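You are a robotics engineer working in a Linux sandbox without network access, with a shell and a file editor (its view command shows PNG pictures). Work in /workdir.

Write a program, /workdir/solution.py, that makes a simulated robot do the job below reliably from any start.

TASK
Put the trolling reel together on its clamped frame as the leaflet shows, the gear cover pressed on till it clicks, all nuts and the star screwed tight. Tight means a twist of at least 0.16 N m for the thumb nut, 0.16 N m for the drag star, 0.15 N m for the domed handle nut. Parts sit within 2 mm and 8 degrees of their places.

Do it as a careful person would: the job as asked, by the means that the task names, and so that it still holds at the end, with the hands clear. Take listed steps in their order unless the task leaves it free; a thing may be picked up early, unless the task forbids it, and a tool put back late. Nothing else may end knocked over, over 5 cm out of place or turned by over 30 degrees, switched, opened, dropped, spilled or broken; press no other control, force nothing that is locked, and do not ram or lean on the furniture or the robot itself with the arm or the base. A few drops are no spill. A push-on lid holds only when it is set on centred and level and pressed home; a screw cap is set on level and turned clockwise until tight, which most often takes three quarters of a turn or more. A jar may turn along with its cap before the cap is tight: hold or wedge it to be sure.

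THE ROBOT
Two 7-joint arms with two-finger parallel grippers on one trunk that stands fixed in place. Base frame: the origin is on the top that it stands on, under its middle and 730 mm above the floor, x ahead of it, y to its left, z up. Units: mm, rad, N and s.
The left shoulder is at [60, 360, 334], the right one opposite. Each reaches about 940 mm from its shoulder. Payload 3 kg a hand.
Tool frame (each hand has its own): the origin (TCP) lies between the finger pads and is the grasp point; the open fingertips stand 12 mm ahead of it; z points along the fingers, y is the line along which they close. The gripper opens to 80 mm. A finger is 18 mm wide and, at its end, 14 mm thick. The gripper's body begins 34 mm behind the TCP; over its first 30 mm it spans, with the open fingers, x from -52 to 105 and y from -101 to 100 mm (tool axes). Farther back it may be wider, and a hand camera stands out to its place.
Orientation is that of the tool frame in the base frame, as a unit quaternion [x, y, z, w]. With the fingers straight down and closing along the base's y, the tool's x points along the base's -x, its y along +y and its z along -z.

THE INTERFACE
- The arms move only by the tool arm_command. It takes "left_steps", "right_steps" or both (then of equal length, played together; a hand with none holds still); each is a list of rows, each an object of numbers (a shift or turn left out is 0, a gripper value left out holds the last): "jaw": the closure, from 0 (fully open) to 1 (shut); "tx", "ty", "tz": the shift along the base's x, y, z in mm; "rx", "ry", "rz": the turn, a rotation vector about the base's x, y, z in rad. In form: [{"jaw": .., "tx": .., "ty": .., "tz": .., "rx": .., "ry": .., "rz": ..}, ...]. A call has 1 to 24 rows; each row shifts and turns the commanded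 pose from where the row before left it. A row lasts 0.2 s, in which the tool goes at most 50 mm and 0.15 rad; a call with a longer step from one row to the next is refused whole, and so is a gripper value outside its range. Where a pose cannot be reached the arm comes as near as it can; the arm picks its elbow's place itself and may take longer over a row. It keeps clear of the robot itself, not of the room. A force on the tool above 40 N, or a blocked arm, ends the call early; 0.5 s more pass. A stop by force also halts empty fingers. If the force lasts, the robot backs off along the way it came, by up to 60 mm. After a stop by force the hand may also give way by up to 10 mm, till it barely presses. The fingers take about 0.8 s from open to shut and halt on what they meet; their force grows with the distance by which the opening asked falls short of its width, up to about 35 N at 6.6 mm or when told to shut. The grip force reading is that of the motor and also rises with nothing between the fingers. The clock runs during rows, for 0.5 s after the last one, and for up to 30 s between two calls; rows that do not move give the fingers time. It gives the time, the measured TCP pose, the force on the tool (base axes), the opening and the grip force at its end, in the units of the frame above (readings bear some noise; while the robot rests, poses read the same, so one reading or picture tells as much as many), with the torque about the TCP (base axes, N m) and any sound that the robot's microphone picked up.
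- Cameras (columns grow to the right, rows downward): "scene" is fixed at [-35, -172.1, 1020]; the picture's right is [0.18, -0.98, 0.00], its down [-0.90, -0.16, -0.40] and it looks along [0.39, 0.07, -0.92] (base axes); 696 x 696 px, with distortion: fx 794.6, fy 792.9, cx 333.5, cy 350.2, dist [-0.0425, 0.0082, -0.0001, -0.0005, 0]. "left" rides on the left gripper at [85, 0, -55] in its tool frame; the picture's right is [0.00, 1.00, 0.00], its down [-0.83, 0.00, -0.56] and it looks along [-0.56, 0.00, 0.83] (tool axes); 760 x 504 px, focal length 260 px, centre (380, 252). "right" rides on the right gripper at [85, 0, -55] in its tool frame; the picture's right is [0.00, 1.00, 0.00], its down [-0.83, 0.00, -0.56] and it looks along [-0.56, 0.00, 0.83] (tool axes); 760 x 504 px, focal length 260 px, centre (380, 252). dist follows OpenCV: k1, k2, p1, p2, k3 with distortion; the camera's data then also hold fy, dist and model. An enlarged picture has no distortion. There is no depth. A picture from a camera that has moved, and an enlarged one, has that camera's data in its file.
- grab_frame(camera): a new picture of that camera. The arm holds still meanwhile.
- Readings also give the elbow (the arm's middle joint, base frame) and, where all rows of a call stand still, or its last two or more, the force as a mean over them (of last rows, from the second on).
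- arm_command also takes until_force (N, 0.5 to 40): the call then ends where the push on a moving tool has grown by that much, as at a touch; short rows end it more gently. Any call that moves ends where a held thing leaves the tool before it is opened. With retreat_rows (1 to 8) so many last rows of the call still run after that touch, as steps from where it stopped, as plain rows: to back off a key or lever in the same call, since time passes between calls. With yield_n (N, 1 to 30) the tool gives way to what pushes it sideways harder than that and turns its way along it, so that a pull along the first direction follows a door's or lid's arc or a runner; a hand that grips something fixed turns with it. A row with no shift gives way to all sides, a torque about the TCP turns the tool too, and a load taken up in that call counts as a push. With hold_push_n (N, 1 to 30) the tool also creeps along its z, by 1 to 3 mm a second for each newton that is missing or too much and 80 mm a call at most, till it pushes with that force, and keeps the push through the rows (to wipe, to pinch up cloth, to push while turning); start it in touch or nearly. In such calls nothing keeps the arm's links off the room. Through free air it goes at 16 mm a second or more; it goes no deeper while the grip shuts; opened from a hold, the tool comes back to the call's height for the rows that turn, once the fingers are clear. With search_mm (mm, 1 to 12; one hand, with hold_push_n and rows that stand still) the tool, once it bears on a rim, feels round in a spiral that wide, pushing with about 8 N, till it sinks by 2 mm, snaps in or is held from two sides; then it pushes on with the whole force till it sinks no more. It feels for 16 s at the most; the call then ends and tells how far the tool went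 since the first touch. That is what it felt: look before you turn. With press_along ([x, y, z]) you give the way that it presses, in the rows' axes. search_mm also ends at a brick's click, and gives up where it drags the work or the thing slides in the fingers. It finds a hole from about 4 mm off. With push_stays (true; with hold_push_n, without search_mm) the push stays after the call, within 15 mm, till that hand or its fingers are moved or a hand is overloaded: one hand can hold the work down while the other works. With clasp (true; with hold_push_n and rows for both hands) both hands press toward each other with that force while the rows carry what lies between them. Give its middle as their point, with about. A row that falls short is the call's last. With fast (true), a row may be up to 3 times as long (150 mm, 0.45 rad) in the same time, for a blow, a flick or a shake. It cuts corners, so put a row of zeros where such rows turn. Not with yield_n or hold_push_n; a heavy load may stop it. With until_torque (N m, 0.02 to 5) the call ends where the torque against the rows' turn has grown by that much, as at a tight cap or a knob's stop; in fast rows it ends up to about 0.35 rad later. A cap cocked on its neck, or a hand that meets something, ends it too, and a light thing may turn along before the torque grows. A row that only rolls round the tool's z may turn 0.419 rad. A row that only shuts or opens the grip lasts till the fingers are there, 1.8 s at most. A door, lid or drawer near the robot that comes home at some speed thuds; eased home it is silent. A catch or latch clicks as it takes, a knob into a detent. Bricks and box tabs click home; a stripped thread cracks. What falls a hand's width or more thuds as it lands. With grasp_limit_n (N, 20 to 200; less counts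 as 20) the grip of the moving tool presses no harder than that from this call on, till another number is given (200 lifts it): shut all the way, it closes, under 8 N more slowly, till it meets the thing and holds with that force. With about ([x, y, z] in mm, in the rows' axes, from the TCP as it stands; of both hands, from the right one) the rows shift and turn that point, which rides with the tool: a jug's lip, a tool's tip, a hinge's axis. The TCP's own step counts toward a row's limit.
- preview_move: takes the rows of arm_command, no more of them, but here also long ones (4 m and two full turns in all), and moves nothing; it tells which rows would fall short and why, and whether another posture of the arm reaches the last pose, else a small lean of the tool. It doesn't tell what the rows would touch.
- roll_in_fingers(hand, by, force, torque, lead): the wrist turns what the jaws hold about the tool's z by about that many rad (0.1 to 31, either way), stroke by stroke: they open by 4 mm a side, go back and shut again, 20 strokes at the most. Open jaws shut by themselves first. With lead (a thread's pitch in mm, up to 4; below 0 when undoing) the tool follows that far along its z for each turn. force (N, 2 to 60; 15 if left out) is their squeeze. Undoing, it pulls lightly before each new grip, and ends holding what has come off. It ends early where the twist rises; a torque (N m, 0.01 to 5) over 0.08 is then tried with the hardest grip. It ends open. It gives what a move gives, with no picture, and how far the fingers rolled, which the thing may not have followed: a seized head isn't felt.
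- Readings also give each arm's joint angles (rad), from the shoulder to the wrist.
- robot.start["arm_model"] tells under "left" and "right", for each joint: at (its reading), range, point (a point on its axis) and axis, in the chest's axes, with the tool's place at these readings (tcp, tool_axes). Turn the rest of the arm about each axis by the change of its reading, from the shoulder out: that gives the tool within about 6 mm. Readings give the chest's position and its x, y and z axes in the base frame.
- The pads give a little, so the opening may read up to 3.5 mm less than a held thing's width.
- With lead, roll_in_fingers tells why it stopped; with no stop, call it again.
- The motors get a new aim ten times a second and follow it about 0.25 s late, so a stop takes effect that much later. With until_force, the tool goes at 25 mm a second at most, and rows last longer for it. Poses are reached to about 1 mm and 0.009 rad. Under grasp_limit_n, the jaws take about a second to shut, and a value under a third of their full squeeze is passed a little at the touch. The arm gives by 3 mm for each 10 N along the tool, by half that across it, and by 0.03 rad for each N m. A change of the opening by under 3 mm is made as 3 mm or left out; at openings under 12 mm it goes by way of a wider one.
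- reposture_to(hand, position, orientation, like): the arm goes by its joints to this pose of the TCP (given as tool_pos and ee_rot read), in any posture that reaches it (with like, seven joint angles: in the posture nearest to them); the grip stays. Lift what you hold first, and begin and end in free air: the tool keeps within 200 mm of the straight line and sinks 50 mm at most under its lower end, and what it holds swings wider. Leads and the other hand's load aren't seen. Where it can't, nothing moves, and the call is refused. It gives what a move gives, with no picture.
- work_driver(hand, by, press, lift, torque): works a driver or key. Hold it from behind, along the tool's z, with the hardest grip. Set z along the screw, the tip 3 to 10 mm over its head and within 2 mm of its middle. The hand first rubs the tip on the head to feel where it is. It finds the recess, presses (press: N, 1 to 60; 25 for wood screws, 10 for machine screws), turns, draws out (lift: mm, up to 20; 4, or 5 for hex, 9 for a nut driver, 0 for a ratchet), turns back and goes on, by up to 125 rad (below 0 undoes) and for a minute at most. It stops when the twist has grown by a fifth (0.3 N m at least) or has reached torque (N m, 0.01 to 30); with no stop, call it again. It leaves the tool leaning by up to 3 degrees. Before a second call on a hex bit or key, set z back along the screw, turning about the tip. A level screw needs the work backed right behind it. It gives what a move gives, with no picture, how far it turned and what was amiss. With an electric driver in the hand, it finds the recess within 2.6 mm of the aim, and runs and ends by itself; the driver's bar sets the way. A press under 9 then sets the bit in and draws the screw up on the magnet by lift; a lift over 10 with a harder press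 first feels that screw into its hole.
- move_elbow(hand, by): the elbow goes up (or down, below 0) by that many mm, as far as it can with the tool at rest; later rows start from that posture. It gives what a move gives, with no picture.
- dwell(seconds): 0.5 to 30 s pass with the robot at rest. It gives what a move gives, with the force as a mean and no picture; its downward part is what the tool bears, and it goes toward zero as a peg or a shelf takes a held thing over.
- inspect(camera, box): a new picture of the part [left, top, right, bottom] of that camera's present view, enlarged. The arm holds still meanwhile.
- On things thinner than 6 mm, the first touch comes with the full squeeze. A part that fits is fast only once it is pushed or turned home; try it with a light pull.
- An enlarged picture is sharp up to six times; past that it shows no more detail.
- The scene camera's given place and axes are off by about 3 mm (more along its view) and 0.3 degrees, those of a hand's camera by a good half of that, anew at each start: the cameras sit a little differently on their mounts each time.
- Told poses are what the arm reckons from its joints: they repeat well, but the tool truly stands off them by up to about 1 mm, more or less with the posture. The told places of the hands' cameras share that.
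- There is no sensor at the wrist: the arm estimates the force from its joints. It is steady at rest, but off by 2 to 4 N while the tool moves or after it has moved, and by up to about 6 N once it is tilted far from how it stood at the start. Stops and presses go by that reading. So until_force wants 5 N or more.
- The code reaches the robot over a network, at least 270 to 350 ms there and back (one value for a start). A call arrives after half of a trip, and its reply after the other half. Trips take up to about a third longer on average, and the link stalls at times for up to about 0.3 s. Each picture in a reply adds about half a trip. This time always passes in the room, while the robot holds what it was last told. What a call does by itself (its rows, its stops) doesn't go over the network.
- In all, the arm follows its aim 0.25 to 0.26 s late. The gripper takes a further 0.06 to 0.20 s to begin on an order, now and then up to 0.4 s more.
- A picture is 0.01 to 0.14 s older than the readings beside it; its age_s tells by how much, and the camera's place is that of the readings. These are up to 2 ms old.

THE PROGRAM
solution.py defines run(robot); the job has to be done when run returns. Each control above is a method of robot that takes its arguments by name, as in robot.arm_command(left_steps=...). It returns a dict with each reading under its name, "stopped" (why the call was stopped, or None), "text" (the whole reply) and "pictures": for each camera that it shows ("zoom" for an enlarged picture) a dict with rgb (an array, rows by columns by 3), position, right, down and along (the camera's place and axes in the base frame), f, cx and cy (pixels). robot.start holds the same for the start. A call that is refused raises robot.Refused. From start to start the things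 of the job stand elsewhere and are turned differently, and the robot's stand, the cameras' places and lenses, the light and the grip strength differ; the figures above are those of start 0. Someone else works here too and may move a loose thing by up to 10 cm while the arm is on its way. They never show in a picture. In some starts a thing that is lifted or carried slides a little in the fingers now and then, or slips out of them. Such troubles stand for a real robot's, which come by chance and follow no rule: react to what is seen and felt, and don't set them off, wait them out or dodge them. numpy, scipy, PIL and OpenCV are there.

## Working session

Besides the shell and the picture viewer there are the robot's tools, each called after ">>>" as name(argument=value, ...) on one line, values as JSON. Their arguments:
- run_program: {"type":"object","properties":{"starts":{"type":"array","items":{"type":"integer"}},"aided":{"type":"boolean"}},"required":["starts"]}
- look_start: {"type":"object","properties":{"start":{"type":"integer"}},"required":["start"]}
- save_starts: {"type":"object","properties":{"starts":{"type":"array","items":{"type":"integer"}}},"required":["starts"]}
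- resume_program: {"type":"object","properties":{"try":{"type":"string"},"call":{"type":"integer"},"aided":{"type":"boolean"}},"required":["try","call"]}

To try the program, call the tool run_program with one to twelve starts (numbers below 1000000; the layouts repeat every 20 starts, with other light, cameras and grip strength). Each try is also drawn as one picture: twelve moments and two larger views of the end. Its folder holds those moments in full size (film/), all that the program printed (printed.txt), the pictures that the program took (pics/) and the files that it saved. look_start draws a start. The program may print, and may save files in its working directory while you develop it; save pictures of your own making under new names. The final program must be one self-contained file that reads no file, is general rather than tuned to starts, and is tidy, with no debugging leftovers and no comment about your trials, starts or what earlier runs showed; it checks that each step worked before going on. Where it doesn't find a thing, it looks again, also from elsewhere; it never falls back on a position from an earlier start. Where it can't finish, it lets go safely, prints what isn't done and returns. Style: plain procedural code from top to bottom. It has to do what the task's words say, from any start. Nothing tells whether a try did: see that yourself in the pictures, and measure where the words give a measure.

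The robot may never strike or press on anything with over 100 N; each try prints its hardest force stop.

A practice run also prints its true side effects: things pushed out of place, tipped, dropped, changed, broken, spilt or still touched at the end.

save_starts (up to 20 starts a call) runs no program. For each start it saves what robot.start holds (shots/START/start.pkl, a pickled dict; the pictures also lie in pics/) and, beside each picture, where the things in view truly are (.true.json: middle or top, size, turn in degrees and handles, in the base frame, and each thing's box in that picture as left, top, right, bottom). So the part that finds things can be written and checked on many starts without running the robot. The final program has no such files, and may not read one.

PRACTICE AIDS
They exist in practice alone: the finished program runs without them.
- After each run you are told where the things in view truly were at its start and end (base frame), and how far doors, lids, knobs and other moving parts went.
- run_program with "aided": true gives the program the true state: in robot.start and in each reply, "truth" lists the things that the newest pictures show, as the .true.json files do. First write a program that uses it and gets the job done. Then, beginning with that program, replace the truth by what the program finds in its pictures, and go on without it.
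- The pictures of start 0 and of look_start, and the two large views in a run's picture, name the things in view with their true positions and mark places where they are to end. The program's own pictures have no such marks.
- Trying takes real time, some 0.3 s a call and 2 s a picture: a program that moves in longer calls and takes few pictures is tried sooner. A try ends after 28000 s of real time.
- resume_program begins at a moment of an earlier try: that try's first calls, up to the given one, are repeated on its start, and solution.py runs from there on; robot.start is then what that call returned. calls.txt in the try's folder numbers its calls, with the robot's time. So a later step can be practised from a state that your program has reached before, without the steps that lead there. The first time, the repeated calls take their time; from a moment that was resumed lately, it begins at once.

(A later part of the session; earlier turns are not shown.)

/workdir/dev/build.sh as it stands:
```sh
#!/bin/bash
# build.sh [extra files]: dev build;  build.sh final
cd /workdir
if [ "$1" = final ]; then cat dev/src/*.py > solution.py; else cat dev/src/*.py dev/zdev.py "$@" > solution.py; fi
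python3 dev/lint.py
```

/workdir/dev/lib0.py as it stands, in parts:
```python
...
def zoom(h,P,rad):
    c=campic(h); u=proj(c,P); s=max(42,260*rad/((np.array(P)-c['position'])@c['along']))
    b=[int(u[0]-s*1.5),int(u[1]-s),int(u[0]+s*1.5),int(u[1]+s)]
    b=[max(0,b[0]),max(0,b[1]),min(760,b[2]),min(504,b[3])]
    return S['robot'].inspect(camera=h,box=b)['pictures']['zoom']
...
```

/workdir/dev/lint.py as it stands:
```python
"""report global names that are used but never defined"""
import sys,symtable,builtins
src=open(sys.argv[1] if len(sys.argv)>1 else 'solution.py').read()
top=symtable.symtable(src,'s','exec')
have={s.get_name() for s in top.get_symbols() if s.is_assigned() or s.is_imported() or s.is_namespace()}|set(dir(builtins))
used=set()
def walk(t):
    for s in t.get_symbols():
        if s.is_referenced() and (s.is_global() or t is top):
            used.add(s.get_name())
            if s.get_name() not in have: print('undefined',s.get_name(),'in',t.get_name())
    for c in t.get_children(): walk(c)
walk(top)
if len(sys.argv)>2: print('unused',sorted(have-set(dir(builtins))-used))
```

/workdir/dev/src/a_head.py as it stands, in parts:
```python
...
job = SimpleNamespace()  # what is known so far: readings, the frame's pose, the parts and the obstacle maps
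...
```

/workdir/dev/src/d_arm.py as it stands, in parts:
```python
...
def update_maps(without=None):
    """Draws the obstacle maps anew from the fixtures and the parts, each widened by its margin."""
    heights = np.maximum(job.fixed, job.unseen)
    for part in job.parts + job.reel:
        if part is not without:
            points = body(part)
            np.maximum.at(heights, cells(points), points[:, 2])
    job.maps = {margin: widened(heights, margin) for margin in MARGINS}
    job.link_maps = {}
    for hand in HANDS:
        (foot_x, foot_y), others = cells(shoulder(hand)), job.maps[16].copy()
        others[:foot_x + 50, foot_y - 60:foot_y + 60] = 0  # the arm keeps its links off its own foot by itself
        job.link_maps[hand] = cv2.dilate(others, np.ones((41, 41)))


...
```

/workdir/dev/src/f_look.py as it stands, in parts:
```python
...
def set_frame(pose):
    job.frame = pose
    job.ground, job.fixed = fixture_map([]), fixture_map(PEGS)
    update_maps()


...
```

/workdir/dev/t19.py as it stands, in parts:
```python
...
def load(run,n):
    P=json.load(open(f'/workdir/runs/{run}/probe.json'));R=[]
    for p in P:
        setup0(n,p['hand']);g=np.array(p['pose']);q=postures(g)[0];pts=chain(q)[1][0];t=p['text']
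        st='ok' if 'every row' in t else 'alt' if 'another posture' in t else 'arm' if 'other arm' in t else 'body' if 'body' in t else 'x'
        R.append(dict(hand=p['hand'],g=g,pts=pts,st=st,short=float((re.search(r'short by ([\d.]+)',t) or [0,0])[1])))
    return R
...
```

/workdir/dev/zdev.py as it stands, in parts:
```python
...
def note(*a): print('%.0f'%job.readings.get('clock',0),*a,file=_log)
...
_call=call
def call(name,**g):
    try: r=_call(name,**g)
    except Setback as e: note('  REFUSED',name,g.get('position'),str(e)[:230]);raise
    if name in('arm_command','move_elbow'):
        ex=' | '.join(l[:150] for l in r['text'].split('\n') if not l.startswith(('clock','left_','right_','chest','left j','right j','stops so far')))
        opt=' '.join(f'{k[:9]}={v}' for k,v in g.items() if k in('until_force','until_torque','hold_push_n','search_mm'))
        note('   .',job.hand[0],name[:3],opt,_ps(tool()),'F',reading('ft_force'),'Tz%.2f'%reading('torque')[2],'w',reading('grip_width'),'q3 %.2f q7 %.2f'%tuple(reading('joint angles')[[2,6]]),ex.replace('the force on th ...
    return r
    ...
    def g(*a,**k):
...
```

```bash
cd /workdir && sed -i 's/others\[:foot_x + 50, foot_y - 60:foot_y + 60\]/others[:foot_x + 56, foot_y - 60:foot_y + 60]/' dev/src/d_arm.py && python3 - <<'E'
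p='dev/zdev.py';s=open(p).read()
s=s.replace('''def call(name,**g):
''','''_calls=[0]
def call(name,**g):
    _calls[0]+=1
''')
s+='''
import pickle as _pk
_KEEP=('hand','frame','parts','reel','failures','mistakes','surveys','mounts','biases','arms','chest')
_steps=[]
_ls=leaflet_steps
def leaflet_steps():
    if not _steps: _steps.extend(_ls())
    return _steps
_persist=persist
_skip=[0]
def persist(action,*g):
    nm='ready' if action is get_ready else 'step' if action is do_step else 'other'
    if _skip[0] and nm=='ready':
        d=_pk.load(open('/workdir/dev/resume.pkl','rb'));vars(job).update(d['job']);_steps.extend(d['steps']);_skip[0]=d['n'];_calls[0]=d['calls']
        real=job.robot;job.robot=type('P',(),{'start':d['start'],'__getattr__':lambda s,k:getattr(real,k)})()
        job.readings=real.start if 'left_tool_pos' in real.start else d['readings'];job.unseen=0;set_frame(job.frame);return
    if nm=='step':
        n=[s is g[0] for s in _steps].index(True)
        if n<_skip[0]: return
        st={'pictures':{k:{**v,'rgb':np.zeros((*v['rgb'].shape[:2],0))} for k,v in job.robot.start['pictures'].items()}}
        _pk.dump(dict(job={k:getattr(job,k) for k in _KEEP},steps=_steps,n=n,calls=_calls[0],start=st,readings={k:v for k,v in job.readings.items() if k!='pictures'}),open(f'state{n:02d}_{_calls[0]}.pkl','wb'))
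        note('== STEP',n,g[0].kind,'call',_calls[0])
    elif action is clear_the_way and _skip[0]>=4: return
    return _persist(action,*g)
_run=run
def run(robot):
    if robot.start.get('clock',1)>0:
        _skip[0]=1;robot.start.setdefault('arm_model',None);robot.start.setdefault('chest position',[0,0,0])
    try: _run(robot)
    finally:
        import resource;note('END real%.0f cpu%.0f mem%d'%(_t.time()-_T0,_t.process_time(),resource.getrusage(0).ru_maxrss//1024))
'''
open(p,'w').write(s)
E
dev/build.sh
```

```text
(no output)
```

>>> run_program(starts=[21,27])

```text
start 21: the program ran to its end; ended at 646 s after 256 calls; force stops 0; side effects: none; picture: runs/020_start21/film.png
truly, at the start (base frame, mm): reel pillar middle [415.0, 100.0, 36.0], turned -90.0 degrees; reel pillar middle [415.0, 165.0, 36.0], turned -90.0 degrees; reel foot middle [482.0, 148.0, 36.0], turned -49.0 degrees; wound reel spool middle [450.0, -330.0, 56.0], turned -90.0 degrees; reel head plate middle [440.0, -186.0, 43.0], turned -83.0 degrees; small pinion middle [489.0, 227.0, 7.0], turned 89.0 degrees; main gear middle [330.0, -347.0, 19.0], turned -90.0 degrees; black drag washer middle [350.0, 100.0, 19.0], turned -90.0 degrees; steel washer middle [374.0, 161.0, 9.0], turned -89.0 degrees; white spacer sleeve middle [275.0, -269.0, 16.0], turned 80.0 degrees; reel handle middle [239.0, -47.0, 15.0], turned -88.0 degrees; thumb nut middle [256.0, 151.0, 15.0], turned -130.0 degrees; thumb nut middle [207.0, 240.0, 7.0], turned -47.0 degrees; thumb nut middle [170.0, 59.0, 7.0], turned -86.0 degrees; gear cover middle [119.0, -97.0, 12.0], turned 79.0 degrees; drag star middle [330.0, -260.0, 19.0], turned -90.0 degrees
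truly, at the end (base frame, mm): reel pillar middle [415.0, 100.0, 36.0], turned -90.0 degrees; reel pillar middle [415.0, 165.0, 36.0], turned -90.0 degrees; reel foot middle [518.0, 4.0, 20.0], turned 0.0 degrees; wound reel spool middle [450.0, -330.0, 56.0], turned -90.0 degrees; reel head plate middle [440.0, -186.0, 43.0], turned -83.0 degrees; small pinion middle [489.0, 227.0, 7.0], turned 89.0 degrees; main gear middle [330.0, -347.0, 19.0], turned -90.0 degrees; black drag washer middle [350.0, 100.0, 19.0], turned -90.0 degrees; steel washer middle [374.0, 161.0, 9.0], turned -89.0 degrees; white spacer sleeve middle [275.0, -269.0, 16.0], turned 80.0 degrees; reel handle middle [239.0, -47.0, 15.0], turned -88.0 degrees; thumb nut middle [256.0, 151.0, 15.0], turned -130.0 degrees; thumb nut middle [207.0, 240.0, 7.0], turned -47.0 degrees; thumb nut middle [170.0, 59.0, 7.0], turned -86.0 degrees; gear cover middle [119.0, -97.0, 12.0], turned 79.0 degrees; drag star middle [330.0, -260.0, 19.0], turned -90.0 degrees
the frame was not found; trying again
the hand was stopped: stopped in row 2 (right hand): the held thing left the tool; the commanded pose is now the measured one; trying again
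the foot is not where it was seen; trying again
the foot was not found; trying again
the foot is not where it was seen; trying again
the hand found no place to go to; trying again
the hand found no place to go to; trying again
the hand found no place to go to; trying again
the hand found no place to go to; trying again
Stopped, because the hand found no place to go to. Not done: foot, pillar, pillar, spool, head plate, thumb nut, thumb nut, thumb nut, main gear, pinion, black washer, steel washer, sleeve, cover, star, handle, domed nut

start 27: the program ran to its end; ended at 781 s after 329 calls; force stops 0; side effects: none; picture: runs/020_start27/film.png
truly, at the start (base frame, mm): reel pillar middle [415.0, 100.0, 36.0], turned -90.0 degrees; reel pillar middle [415.0, 165.0, 36.0], turned -90.0 degrees; reel foot middle [207.0, -10.0, 28.0], turned 140.0 degrees; wound reel spool middle [450.0, -330.0, 56.0], turned -90.0 degrees; reel head plate middle [444.0, -181.0, 43.0], turned -87.0 degrees; small pinion middle [194.0, 200.0, 7.0], turned 133.0 degrees; main gear middle [330.0, -347.0, 19.0], turned -90.0 degrees; black drag washer middle [350.0, 100.0, 19.0], turned -90.0 degrees; steel washer middle [248.0, 141.0, 9.0], turned -56.0 degrees; white spacer sleeve middle [99.0, -194.0, 8.0], turned 36.0 degrees; reel handle middle [162.0, -115.0, 15.0], turned 115.0 degrees; thumb nut middle [145.0, 144.0, 7.0], turned -38.0 degrees; thumb nut middle [77.0, 171.0, 7.0], turned -178.0 degrees; thumb nut middle [137.0, 30.0, 7.0], turned -106.0 degrees; gear cover middle [309.0, -134.0, 20.0], turned -133.0 degrees; drag star middle [330.0, -260.0, 19.0], turned -90.0 degrees
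truly, at the end (base frame, mm): reel pillar middle [349.0, 26.0, 58.0], turned -97.0 degrees; reel pillar middle [349.0, -75.0, 58.0], turned -68.0 degrees; reel foot middle [283.0, -25.0, 58.0], turned -89.0 degrees; wound reel spool middle [339.0, -25.0, 67.0], turned -30.0 degrees; reel head plate middle [340.0, -25.0, 121.0], turned -90.0 degrees; small pinion middle [194.0, 200.0, 7.0], turned 133.0 degrees; main gear middle [330.0, -347.0, 19.0], turned -90.0 degrees; black drag washer middle [350.0, 100.0, 19.0], turned -90.0 degrees; steel washer middle [248.0, 141.0, 9.0], turned -56.0 degrees; white spacer sleeve middle [99.0, -194.0, 8.0], turned 36.0 degrees; reel handle middle [162.0, -115.0, 15.0], turned 115.0 degrees; thumb nut middle [145.0, 144.0, 7.0], turned -38.0 degrees; thumb nut middle [77.0, 171.0, 7.0], turned -178.0 degrees; thumb nut middle [137.0, 30.0, 7.0], turned -106.0 degrees; gear cover middle [309.0, -134.0, 20.0], turned -133.0 degrees; drag star middle [330.0, -260.0, 19.0], turned -90.0 degrees
the head plate is not on its seat; trying again
the head plate was not found; trying again
the head plate was not found; trying again
the head plate was not found; trying again
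the hand found no place to go to; trying again
the hand found no place to go to; trying again
the hand found no place to go to; trying again
the hand found no place to go to; trying again
Stopped, because the hand found no place to go to. Not done: head plate, thumb nut, thumb nut, thumb nut, main gear, pinion, black washer, steel washer, sleeve, cover, star, handle, domed nut
```

```bash
cd /workdir; grep -v '^[0-9]*    \.' runs/020_start27/log.txt | cut -c1-330 | head -60; echo; grep -v '^[0-9]*    \.' runs/020_start21/log.txt | cut -c1-330 | head -30
```

```text
49 find_frame [340.5 -25.2   0. ] y-0.1 t0.0[0.52, 0.3, 0.3, 0.2, 0.22, 0.55, 0.33, 0.15, 0.12, 0.21] cpu5.4
72 calibrate left [339.9 -25.4   0.3] y0.0 t0.1 mount[-0.4 -0.6 -1.7] s0.86 cpu1.3
108 calibrate right [338.2 -25.8  -0.3] y0.0 t0.1 mount[-0.1  0.3  2.9] s0.93 cpu1.5
146 survey cover(307,-135)0.80 foot(206,-11)0.74 sleeve(97,-194)0.92 head(443,-181)0.64 spool(448,-330)0.66 pillar(413,99)0.67 star(328,-260)0.65 handle(161,-116)0.54 domed(246,-258)0.70 pillar(413,165)0.59 thumb(76,170)0.68 steel(246,140)0.63 black(348,99)0.54 main(328,-347)0.47 thumb(143,143)0.47 pinion(191,198)0.48 thumb(136,
146 == STEP 0 foot call 72
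146 plan_for foot right yaw90 pitch0 open26 cost3.4 spotNone cpu0.5
170 examine foot [202.4 -14.9  -0.4] y-129.3 t0.2 {'foot': 0.84} o1 cpu3.1
170 plan_for foot right yaw90 pitch0 open26 cost3.1 spotNone cpu0.5
186 take foot hover0.88 all0.85 d[ 0.  -0.1  0. ] w10.9/11.6 cpu0.2
196 has_slid foot False d[-0.4  0.6  0. ] r[0.3 0.  0.6] tight0.88 loose0.90 d[-0.6  0.9  0.1] r[0.1 0.  0.2] o2 cpu0.5
221 seen_on_reel foot off[ 0.  -0.2  0.1] [287.3 -25.9  29.8] y0.7 t0.1 s0.89 next0.57 o3 cpu1.9
221 do_step DONE foot real229 cpu8.0
221 == STEP 1 pillar call 105
221 plan_for pillar right yaw180 pitch0 open26 cost2.7 spotNone cpu2.7
232 examine pillar [413.3  99.    6.9] y1.8 t0.1 {'pillar': 0.93} o4 cpu1.8
232 plan_for pillar right yaw210 pitch0 open26 cost2.6 spotNone cpu3.7
249 take pillar hover0.92 all0.92 d[-0.1 -0.1  0. ] w11.4/12.0 cpu0.3
250 has_slid pillar False d[-0.3 -0.2 -0.4] r[-0.2 -0.7  0. ] tight0.96 loose0.96 d[-0.1 -0.2 -0.7] r[-0.2 -1.   0.1] o5 cpu0.4
274 seen_on_reel pillar off[ 0.5  0.3 -0.3] [347.5  24.9  29.3] y-17.0 t0.2 s0.95 next0.71 o6 cpu1.7
274 do_step DONE pillar real299 cpu10.8
274 == STEP 2 pillar call 133
274 plan_for pillar right yaw180 pitch0 open26 cost2.7 spotNone cpu4.1
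286 examine pillar [413.6 164.2   6.9] y-3.9 t0.1 {'pillar': 0.89} o7 cpu2.3
286 plan_for pillar right yaw210 pitch0 open26 cost2.7 spotNone cpu4.5
305 take pillar hover0.88 all0.88 d[-0.   0.1  0.1] w11.2/12.0 cpu0.2
308 has_slid pillar False d[-0.5 -0.1 -0.5] r[ 0.1 -1.1  0. ] tight0.99 loose0.98 d[-0.4 -0.1 -0.7] r[ 0.1 -1.3  0.1] o8 cpu0.3
331 seen_on_reel pillar off[-0.2 -0.2 -0.9] [346.9 -76.1  28.8] y16.5 t0.1 s0.96 next0.77 o9 cpu1.7
331 do_step DONE pillar real385 cpu13.6
331 == STEP 3 spool call 163
331 plan_for spool right yaw300 pitch0 open24 cost3.3 spotNone cpu3.7
345 examine spool [ 448.2 -330.5    9.9] y-0.4 t0.1 {'spool': 0.85} o10 cpu2.9
345 plan_for spool right yaw300 pitch0 open24 cost3.1 spotNone cpu4.3
368 take spool hover0.90 all0.86 d[ 0.1 -0.1  0. ] w9.6/9.9 cpu0.3
374 has_slid spool False d[-0.  -0.2  0.5] r[0.  0.5 0. ] tight0.86 loose0.87 d[ 1.1 -0.2 -0. ] r[-0.   0.3 -0.3] o11 cpu0.7
397 seen_on_reel spool off[ 0.  -0.2  0.3] [338.3 -25.9  21. ] y58.6 t0.2 s0.88 next0.59 o12 cpu2.5
397 do_step DONE spool real478 cpu15.0
397 == STEP 4 head plate call 192
397 plan_for head plate right yaw315 pitch0 open24 cost2.8 spotNone cpu5.2
434 examine head plate [ 442.5 -181.3    9.7] y2.4 t0.1 {'head plate': 0.8} o13 cpu3.0
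434 plan_for head plate right yaw345 pitch0 open24 cost2.6 spotNone cpu5.2
455 take head plate hover0.83 all0.80 d[-0.1  0.  -0.1] w9.4/10.0 cpu0.3
460 has_slid head plate False d[-0.3 -0.3  0.7] r[ 0.3 -0.   0.1] tight0.78 loose0.79 d[-0.3 -0.3  0.7] r[ 0.3 -0.   0.1] o14 cpu0.7
478 seen_on_reel head plate off[ 0.2 -0.1  2.7] [338.5 -25.7  88.4] y0.1 t0.2 s0.68 next0.67 o15 cpu2.1
478 SETBACK in check_seat : the head plate is not on its seat
478 SETBACK in do_step : the head plate is not on its seat
518 survey handle(161,-116)0.68 star(328,-260)0.73 sleeve(98,-194)0.85 steel(246,140)0.68 thumb(76,171)0.69 cover(307,-134)0.56 domed(247,-257)0.69 thumb(136,30)0.63 pinion(192,199)0.60 thumb(143,143)0.55 black(348,99)0.50 main(328,-347)0.35 cpu18.1
518 SETBACK in do_step : the head plate was not found
577 survey handle(160,-115)0.73 star(328,-260)0.75 cover(307,-135)0.70 sleeve(97,-194)0.88 thumb(136,30)0.74 domed(246,-257)0.73 thumb(143,143)0.72 steel(246,140)0.69 thumb(76,170)0.72 black(348,99)0.54 main(328,-347)0.50 pinion(193,198)0.46 cpu17.9
577 SETBACK in do_step : the head plate was not found
630 survey handle(160,-116)0.73 star(328,-261)0.73 sleeve(98,-194)0.84 cover(307,-135)0.65 domed(247,-258)0.70 thumb(136,30)0.69 thumb(143,143)0.62 thumb(76,170)0.62 steel(246,140)0.58 black(348,99)0.51 main(327,-347)0.46 pinion(192,199)0.48 cpu20.6
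630 SETBACK in do_step : the head plate was not found
684 SETBACK in survey : the hand found no place to go to
684 SETBACK in do_step : the hand found no place to go to
693 SETBACK in survey : the hand found no place to go to
693 SETBACK in do_step : the hand found no place to go to
714 SETBACK in survey : the hand found no place to go to
714 SETBACK in do_step : the hand found no place to go to
735 SETBACK in survey : the hand found no place to go to
735 SETBACK in do_step : the hand found no place to go to
780 END real1009 cpu247 mem278

67 SETBACK in find_frame : the frame was not found
94 find_frame [340.7 -22.8   0. ] y0.1 t0.0[0.36, 0.24, 0.26, 0.18, 0.19] cpu2.7
132 calibrate left [339.8 -24.6  -1.8] y0.0 t0.0 mount[ 1.1  0.3 -0.2] s0.81 cpu1.4
169 calibrate right [340.2 -23.4  -1.7] y0.1 t0.0 mount[-0.6  0.2  0.6] s0.85 cpu1.4
209 survey handle(239,-46)0.61 head(440,-186)0.48 pillar(415,102)0.55 spool(451,-328)0.47 black(350,102)0.53 thumb(256,153)0.56 thumb(170,60)0.55 star(331,-259)0.46 steel(374,163)0.51 cover(119,-95)0.41 sleeve(276,-268)0.47 thumb(207,241)0.46 domed(172,-175)0.46 foot(482,150)0.36 pillar(415,168)0.29 main(330,-345)0.24 pinion(489
209 == STEP 0 foot call 100
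209 plan_for foot right yaw90 pitch0 open26 cost3.7 spotNone cpu0.7
228 examine foot [485.6 153.1   6.7] y41.4 t0.0 {'foot': 0.8} o1 cpu3.5
228 plan_for foot right yaw90 pitch0 open26 cost3.2 spotNone cpu0.7
249 take foot hover0.86 all0.81 d[ 0.1  0.1 -0.2] w11.0/11.6 cpu0.9
250 SETBACK in put_on : the hand was stopped: stopped in row 2 (right hand): the held thing left the tool; the commanded pose is now the measured one
250 SETBACK in do_step : the hand was stopped: stopped in row 2 (right hand): the held thing left the tool; the commanded pose is now the measured one
300 survey spool(451,-329)0.58 head(440,-184)0.43 star(331,-258)0.49 pillar(415,102)0.48 handle(239,-45)0.40 steel(374,163)0.48 sleeve(275,-268)0.50 thumb(255,153)0.47 pillar(415,167)0.39 thumb(206,242)0.45 black(350,102)0.41 cover(119,-95)0.32 main(331,-346)0.35 thumb(170,61)0.39 domed(171,-175)0.38 pinion(446,-392)0.25 foot(52
300 plan_for foot right yaw0 pitch0 open48 cost3.9 spotNone cpu0.4
327 SETBACK in examine : the foot is not where it was seen
327   best foot [ 529.7 -249.5   17.4] y-0.3 t10.4 0.41 o2
327 SETBACK in fetch : the foot is not where it was seen
327 SETBACK in do_step : the foot is not where it was seen
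375 survey domed(172,-175)0.90 spool(450,-329)0.50 head(440,-185)0.40 handle(240,-45)0.41 cover(119,-95)0.44 star(331,-259)0.44 sleeve(276,-268)0.50 thumb(256,153)0.46 black(350,102)0.42 thumb(170,61)0.43 pillar(415,167)0.36 pillar(416,102)0.36 thumb(207,242)0.39 steel(374,163)0.37 main(331,-346)0.29 pinion(489,228)0.26 cpu20.7
375 SETBACK in do_step : the foot was not found
431 survey spool(450,-328)0.57 head(440,-185)0.47 handle(239,-46)0.43 pillar(415,167)0.46 pillar(415,101)0.44 domed(172,-174)0.52 star(331,-259)0.41 steel(373,162)0.46 thumb(207,241)0.48 thumb(170,60)0.44 sleeve(276,-268)0.45 thumb(256,152)0.39 cover(120,-96)0.30 black(350,101)0.33 pinion(488,228)0.29 main(330,-345)0.22 foot(440
431 plan_for foot left yaw270 pitch0 open26 cost4.2 spotNone cpu1.0
479 SETBACK in examine : the foot is not where it was seen
479   best foot [448.7 -86.4  21.6] y179.3 t88.1 0.32 o3
479 SETBACK in fetch : the foot is not where it was seen
479 SETBACK in do_step : the foot is not where it was seen
544 SETBACK in survey : the hand found no place to go to
544 SETBACK in do_step : the hand found no place to go to
552 SETBACK in survey : the hand found no place to go to
552 SETBACK in do_step : the hand found no place to go to
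```

View /workdir/runs/020_start21/film.png

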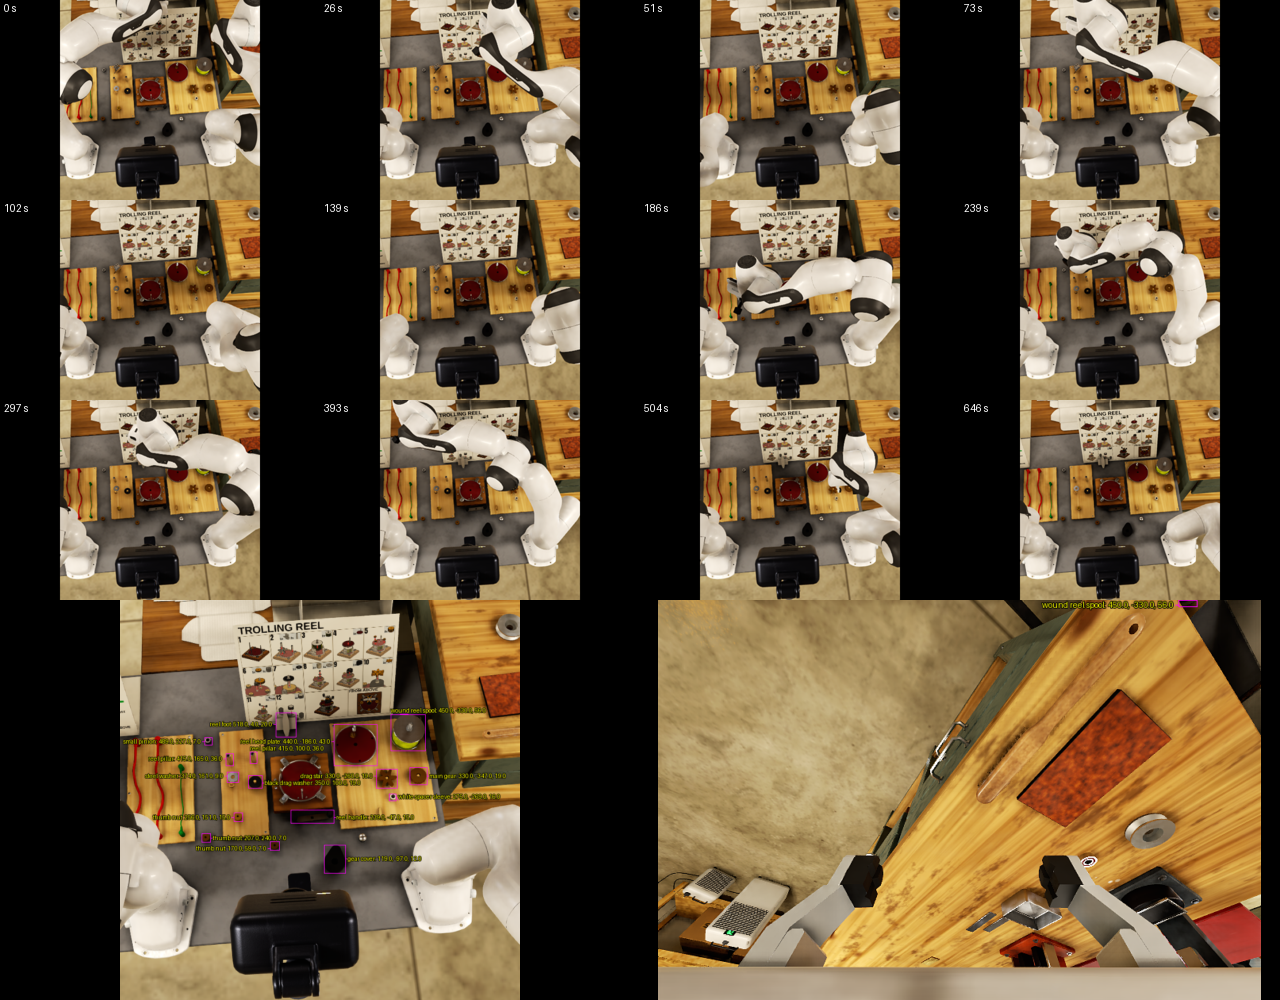

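```bash
cd /workdir && awk '$1>=228 && $1<=256' runs/020_start21/log.txt | cut -c1-260; echo; awk '$1>=20 && $1<=70' runs/020_start21/log.txt | cut -c1-160 | head -30; echo; awk '$1>=455 && $1<=478' runs/020_start27/log.txt | cut -c1-220; awk '$1>=670 && $1<=694' runs/020_start27/log.txt | cut -c1-260
```

```text
228    . r arm  [481.3 149.6 102.2] y30.5 t0.3 F [ 1.2 -0.9  1. ] Tz0.07 w 80.0 q3 0.25 q7 0.49 
228 examine foot [485.6 153.1   6.7] y41.4 t0.0 {'foot': 0.8} o1 cpu3.5
228 plan_for foot right yaw90 pitch0 open26 cost3.2 spotNone cpu0.7
235    . r arm  [481.7 150.  109.9] y30.3 t0.5 F [-1.3  0.1 -1.9] Tz0.03 w 26.1 q3 0.25 q7 0.49 
239    . r arm  [485.9 153.8 109.8] y131.0 t0.3 F [ 0.3  0.  -0.1] Tz-0.08 w 26.1 q3 0.56 q7 -1.11 
240    . r mov  [486.4 153.8 109.7] y131.0 t0.3 F [-0.2  0.9  0.9] Tz-0.06 w 26.1 q3 0.21 q7 -1.30 right hand out of reach, approached as far as the arm can: row 1
241    . r arm  [485.4 153.3  87.5] y131.3 t0.3 F [ 0.2  1.  -1. ] Tz0.04 w 26.1 q3 0.20 q7 -1.30 
243    . r arm  [485.2 152.9  86.1] y131.3 t0.3 F [ 0.3  0.9 -0.8] Tz-0.09 w 26.1 q3 0.21 q7 -1.30 
246    . r arm until_for=7 [486.2 152.8  59. ] y131.4 t0.4 F [-1.3  0.5  2.5] Tz0.07 w 26.1 q3 0.19 q7 -1.29 
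247    . r arm  [486.2 152.7  58.8] y131.4 t0.4 F [-1.3  0.5  2.7] Tz0.06 w 11.0 q3 0.19 q7 -1.29 
249    . r arm until_for=20 [485.8 152.3  86.2] y131.4 t0.4 F [ 0.3 -0.3 -2.3] Tz-0.08 w 11.0 q3 0.21 q7 -1.29 
249 take foot hover0.86 all0.81 d[ 0.1  0.1 -0.2] w11.0/11.6 cpu0.9
250    . r arm  [485.8 152.4 164.7] y131.4 t0.4 F [ 1.1 -0.7  0.4] Tz0.03 w 0.0 q3 0.21 q7 -1.32 stopped in row 2 (right hand): the held thing left the tool; ~ is now the measured one
250 SETBACK in put_on : the hand was stopped: stopped in row 2 (right hand): the held thing left the tool; the commanded pose is now the measured one
250 SETBACK in do_step : the hand was stopped: stopped in row 2 (right hand): the held thing left the tool; the commanded pose is now the measured one
252    . r arm  [485.8 152.4 164.8] y131.4 t0.4 F [ 1.1 -0.8  0.3] Tz0.03 w 8.0 q3 0.21 q7 -1.32 
253    . r arm  [485.8 152.4 189.4] y131.4 t0.4 F [ 0.4 -0.9 -2.1] Tz-0.12 w 8.0 q3 0.22 q7 -1.33 
255    . r arm  [485.9 152.4 189.6] y131.4 t0.4 F [ 0.3 -0.7 -1.8] Tz-0.12 w 80.0 q3 0.22 q7 -1.33 

20    . r arm  [ 360.3 -435.1  442.9] y-59.7 t0.1 F [-1.  -2.4 -0.5] Tz-0.04 w 80.0 q3 0.21 q7 0.63 
24    . r arm  [ 359.6 -136.6  442.9] y-60.1 t0.3 F [ 0.8 -0.3 -1.5] Tz-0.05 w 80.0 q3 0.69 q7 1.21 
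26    . r mov  [ 359.9 -136.6  442.8] y-60.2 t0.3 F [-0.7 -1.   0. ] Tz0.07 w 80.0 q3 0.25 q7 1.55 right hand out of reach, approached as far as the arm can: ro
33    . r arm  [  94.1 -758.6  399.6] y-84.8 t0.4 F [ 0.4 -0.2 -0.8] Tz-0.07 w 80.0 q3 -0.82 q7 0.49 
34    . r mov  [  94.5 -758.6  400.3] y-84.7 t0.3 F [ 1.5 -0.3 -0.6] Tz0.03 w 80.0 q3 -0.40 q7 0.19 right hand out of reach, approached as far as the arm can: r
39    . l arm  [360.  436.3 442.9] y60.1 t0.2 F [-0.3 -0.5 -1.3] Tz0.12 w 80.0 q3 0.21 q7 0.62 
42    . l arm  [360.8 135.4 443.3] y59.8 t0.3 F [-1.1 -0.1 -0.2] Tz-0.09 w 80.0 q3 0.71 q7 1.19 
44    . l mov  [361.  135.8 442.9] y59.9 t0.1 F [-0.1 -1.1  0.2] Tz0.12 w 80.0 q3 0.32 q7 1.50 left hand out of reach, approached as far as the arm can: row 1
51    . l arm  [ 94.4 759.  399.7] y84.8 t0.3 F [ 0.6 -2.   0. ] Tz-0.05 w 80.0 q3 -0.76 q7 0.43 
53    . l mov  [ 95.3 758.4 400. ] y84.8 t0.4 F [ 0.5 -0.7  0.1] Tz-0.06 w 80.0 q3 -0.38 q7 0.18 left hand out of reach, approached as far as the arm can: row 1
56    . r arm  [ 359.8 -586.1  443. ] y-60.3 t0.3 F [ 1.2 -0.3 -0.1] Tz-0.12 w 80.0 q3 0.01 q7 0.41 
61    . r arm  [ 361.8 -286.2  443.2] y-60.0 t0.1 F [ 0.8 -0.7  0.3] Tz-0.10 w 80.0 q3 0.44 q7 0.91 
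62    . r mov  [ 361.8 -286.3  443.5] y-60.0 t0.1 F [ 0.5 -2.1  1. ] Tz0.03 w 80.0 q3 0.07 q7 1.24 right hand out of reach, approached as far as the arm can: ro
66    . r arm  [375.7  30.5 443.6] y-29.9 t0.5 F [ 1.1 -2.2 -0.1] Tz0.11 w 80.0 q3 0.47 q7 1.33 
67    . r mov  [375.7  29.9 443.2] y-30.0 t0.5 F [ 0.8 -2.4 -0.5] Tz0.11 w 80.0 q3 0.46 q7 1.33 right hand out of reach, approached as far as the arm can: row 1
67 SETBACK in find_frame : the frame was not found
70    . r arm  [375.7  29.9 443.2] y-30.0 t0.5 F [ 0.7 -2.4 -0.4] Tz0.11 w 80.0 q3 0.46 q7 1.33 

455    . r arm until_for=20 [ 471.7 -180.1  103.6] y-12.5 t0.3 F [-0.4  1.7 -1.9] Tz-0.18 w 9.4 q3 -0.22 q7 0.57 
455 take head plate hover0.83 all0.80 d[-0.1  0.  -0.1] w9.4/10.0 cpu0.3
457    . r arm  [ 471.4 -179.9  173.7] y-12.5 t0.2 F [-1.   1.  -0.5] Tz-0.03 w 9.4 q3 -0.24 q7 0.64 
459    . r arm  [368.7 -25.2 173.6] y-14.9 t0.3 F [-2.4  0.9 -1.1] Tz-0.01 w 9.4 q3 -0.01 q7 1.08 
460    . r arm  [368.7 -26.2 169.8] y-14.9 t0.2 F [-1.3  1.4 -0.7] Tz0.03 w 9.4 q3 -0.01 q7 1.08 
460 has_slid head plate False d[-0.3 -0.3  0.7] r[ 0.3 -0.   0.1] tight0.78 loose0.79 d[-0.3 -0.3  0.7] r[ 0.3 -0.   0.1] o14 cpu0.7
462    . r arm  [367.8 -25.1 163.7] y-14.9 t0.3 F [-0.4  1.4 -0.6] Tz0.09 w 9.4 q3 -0.01 q7 1.10 
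463    . r arm  [367.9 -25.6 162.9] y-14.9 t0.4 F [-0.9  1.1  0.2] Tz0.07 w 9.4 q3 -0.01 q7 1.08 
467    . r arm until_for=7 [368.4 -25.  134.8] y-15.1 t0.5 F [-1.2  1.1  1.4] Tz0.00 w 9.4 q3 -0.00 q7 1.08 
469    . r arm  [368.2 -25.2 135. ] y-15.1 t0.4 F [-1.2  0.8  1.3] Tz0.03 w 17.4 q3 -0.00 q7 1.07 
471    . r arm  [367.8 -25.4 154.7] y-15.1 t0.4 F [-1.7 -0.3  0.9] Tz0.04 w 17.4 q3 0.00 q7 1.08 
473    . r arm  [367.8 -25.4 154.6] y-15.1 t0.4 F [-1.7 -0.3  0.8] Tz0.04 w 79.8 q3 0.00 q7 1.08 
474    . r arm  [326.9 -25.7 203.8] y0.0 t0.6 F [-0.2  0.8 -0.1] Tz0.17 w 79.8 q3 0.04 q7 0.89 
478    . r arm  [450.8 -90.  150.7] y-30.1 t45.4 F [-2.   2.3 -0.9] Tz0.05 w 79.8 q3 -0.15 q7 0.50 
478 seen_on_reel head plate off[ 0.2 -0.1  2.7] [338.5 -25.7  88.4] y0.1 t0.2 s0.68 next0.67 o15 cpu2.1
478 SETBACK in check_seat : the head plate is not on its seat
478 SETBACK in do_step : the head plate is not on its seat
670    . r arm  [181.3 168.4 274. ] y-132.0 t0.1 F [-1.1  1.6  0.5] Tz0.08 w 79.8 q3 0.01 q7 -2.63 right hand out of reach, approached as far as the arm can: row 1 (row 1: the arm would meet the other arm; short by 12.0 mm and 0.14 rad)
672    . r arm  [181.3 168.4 274. ] y-132.0 t0.1 F [-1.   1.6  0.5] Tz0.07 w 79.8 q3 0.01 q7 -2.63 right hand out of reach, approached as far as the arm can: row 1 (row 1: the arm would meet the other arm; short by 10.0 mm and 0.122 rad)
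673    . r arm  [181.3 168.4 274. ] y-132.0 t0.1 F [-1.1  1.5  0.6] Tz0.08 w 79.8 q3 0.01 q7 -2.63 right hand out of reach, approached as far as the arm can: row 1 (row 1: the arm would meet the other arm; short by 10.0 mm and 0.14 rad)
674    . r arm  [181.3 168.4 274. ] y-132.0 t0.1 F [-1.1  1.6  0.5] Tz0.08 w 79.8 q3 0.01 q7 -2.63 right hand out of reach, approached as far as the arm can: row 1 (row 1: the arm would meet the other arm; short by 10.0 mm and 0.14 rad)
675    . r arm  [181.3 168.4 274. ] y-132.0 t0.1 F [-1.1  1.6  0.4] Tz0.08 w 79.8 q3 0.01 q7 -2.63 right hand out of reach, approached as far as the arm can: row 1 (row 1: the arm would meet the other arm; short by 10.0 mm and 0.14 rad)
676    . r arm  [181.3 168.4 274. ] y-132.0 t0.1 F [-1.1  1.6  0.5] Tz0.08 w 79.8 q3 0.01 q7 -2.63 right hand out of reach, approached as far as the arm can: row 1 (row 1: the arm would meet the other arm; short by 8.0 mm and 0.122 rad)
677    . r arm  [181.3 168.4 274. ] y-132.0 t0.1 F [-1.1  1.6  0.5] Tz0.08 w 79.8 q3 0.01 q7 -2.63 right hand out of reach, approached as far as the arm can: row 1 (row 1: the arm would meet the other arm; short by 8.0 mm and 0.122 rad)
682    . r arm  [293.9 202.7 273.2] y-41.8 t0.3 F [-1.8  1.7  1.8] Tz0.11 w 79.8 q3 1.92 q7 -3.64 right hand out of reach, approached as far as the arm can: row 12 (row 12: joint 7 at its end (1 is at the shoulder); short by 8.0 mm and 0.122 rad)
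683    . r arm  [293.9 202.7 273.1] y-41.8 t0.3 F [-1.8  1.7  1.9] Tz0.12 w 79.8 q3 1.92 q7 -3.64 right hand out of reach, approached as far as the arm can: row 1 (row 1: joint 7 at its end (1 is at the shoulder); short by 10.0 mm and 0.14 rad)
684    . r arm  [293.8 202.7 273.1] y-41.7 t0.3 F [-1.9  1.6  1.8] Tz0.11 w 79.8 q3 1.92 q7 -3.64 right hand out of reach, approached as far as the arm can: row 1 (row 1: joint 7 at its end (1 is at the shoulder); short by 10.0 mm and 0.14 rad)
684 SETBACK in survey : the hand found no place to go to
684 SETBACK in do_step : the hand found no place to go to
691    . r arm  [293.8 202.7 273.1] y-41.7 t0.3 F [-1.9  1.7  1.9] Tz0.12 w 79.8 q3 1.92 q7 -3.64 
693    . r arm  [293.7 203.  297.5] y-41.7 t0.3 F [-1.6  1.2  0.4] Tz0.06 w 79.8 q3 1.95 q7 -3.65 
693 SETBACK in survey : the hand found no place to go to
693 SETBACK in do_step : the hand found no place to go to
```

```bash
cd /workdir && python3 - <<'E'
import cv2,numpy as np
a=[cv2.imread(f'runs/020_start27/{f}.jpg') for f in('o012_seen','o015_seen','o013_ex')]
cv2.imwrite('v/a.png',np.vstack(a))
E
```

```text
(no output)
```

View /workdir/v/a.png

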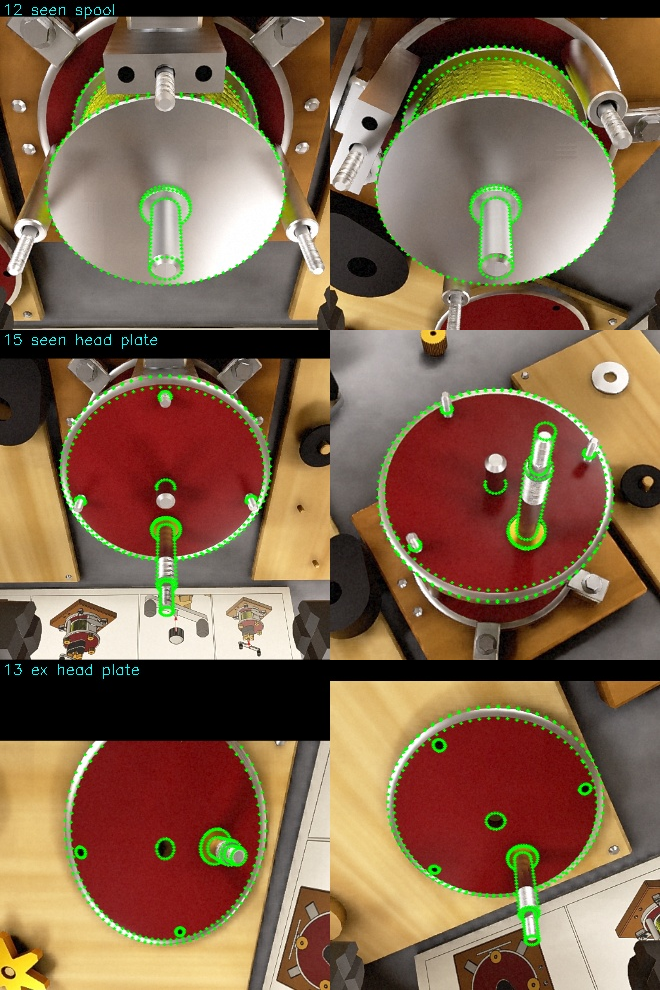

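```bash
cd /workdir && ls runs/020_start21/pics/*zoom.png | head -50 | xargs -n1 basename | tr '\n' ' '; python3 - <<'E'
import cv2,numpy as np,glob,os
fs=sorted(glob.glob('runs/020_start21/pics/*zoom.png'),key=lambda f:int(os.path.basename(f).split('_')[0]))
a=[cv2.imread(fs[i]) for i in(0,1,38,39)]
cv2.imwrite('v/a.png',np.vstack([np.hstack(a[:2]),np.hstack(a[2:])]))
E
ls runs/020_start21/pics | wc -l; du -sh runs/020_start21; df -h /workdir | tail -1
```

```text
009_zoom.png 014_zoom.png 020_zoom.png 024_zoom.png 030_zoom.png 034_zoom.png 037_zoom.png 050_zoom.png 054_zoom.png 062_zoom.png 066_zoom.png 069_zoom.png 073_zoom.png 076_zoom.png 084_zoom.png 088_zoom.png 091_zoom.png 095_zoom.png 097_zoom.png 099_zoom.png 103_zoom.png 112_zoom.png 115_zoom.png 117_zoom.png 120_zoom.png 122_zoom.png 124_zoom.png 127_zoom.png 130_zoom.png 132_zoom.png 138_zoom.png 150_zoom.png 152_zoom.png 161_zoom.png 164_zoom.png 166_zoom.png 168_zoom.png 170_zoom.png 173_zoom.png 175_zoom.png 178_zoom.png 182_zoom.png 186_zoom.png 190_zoom.png 195_zoom.png 201_zoom.png 205_zoom.png 207_zoom.png 209_zoom.png 211_zoom.png 136
38M	runs/020_start21
/dev/vda        252G  2.2G   79G   3% /
```

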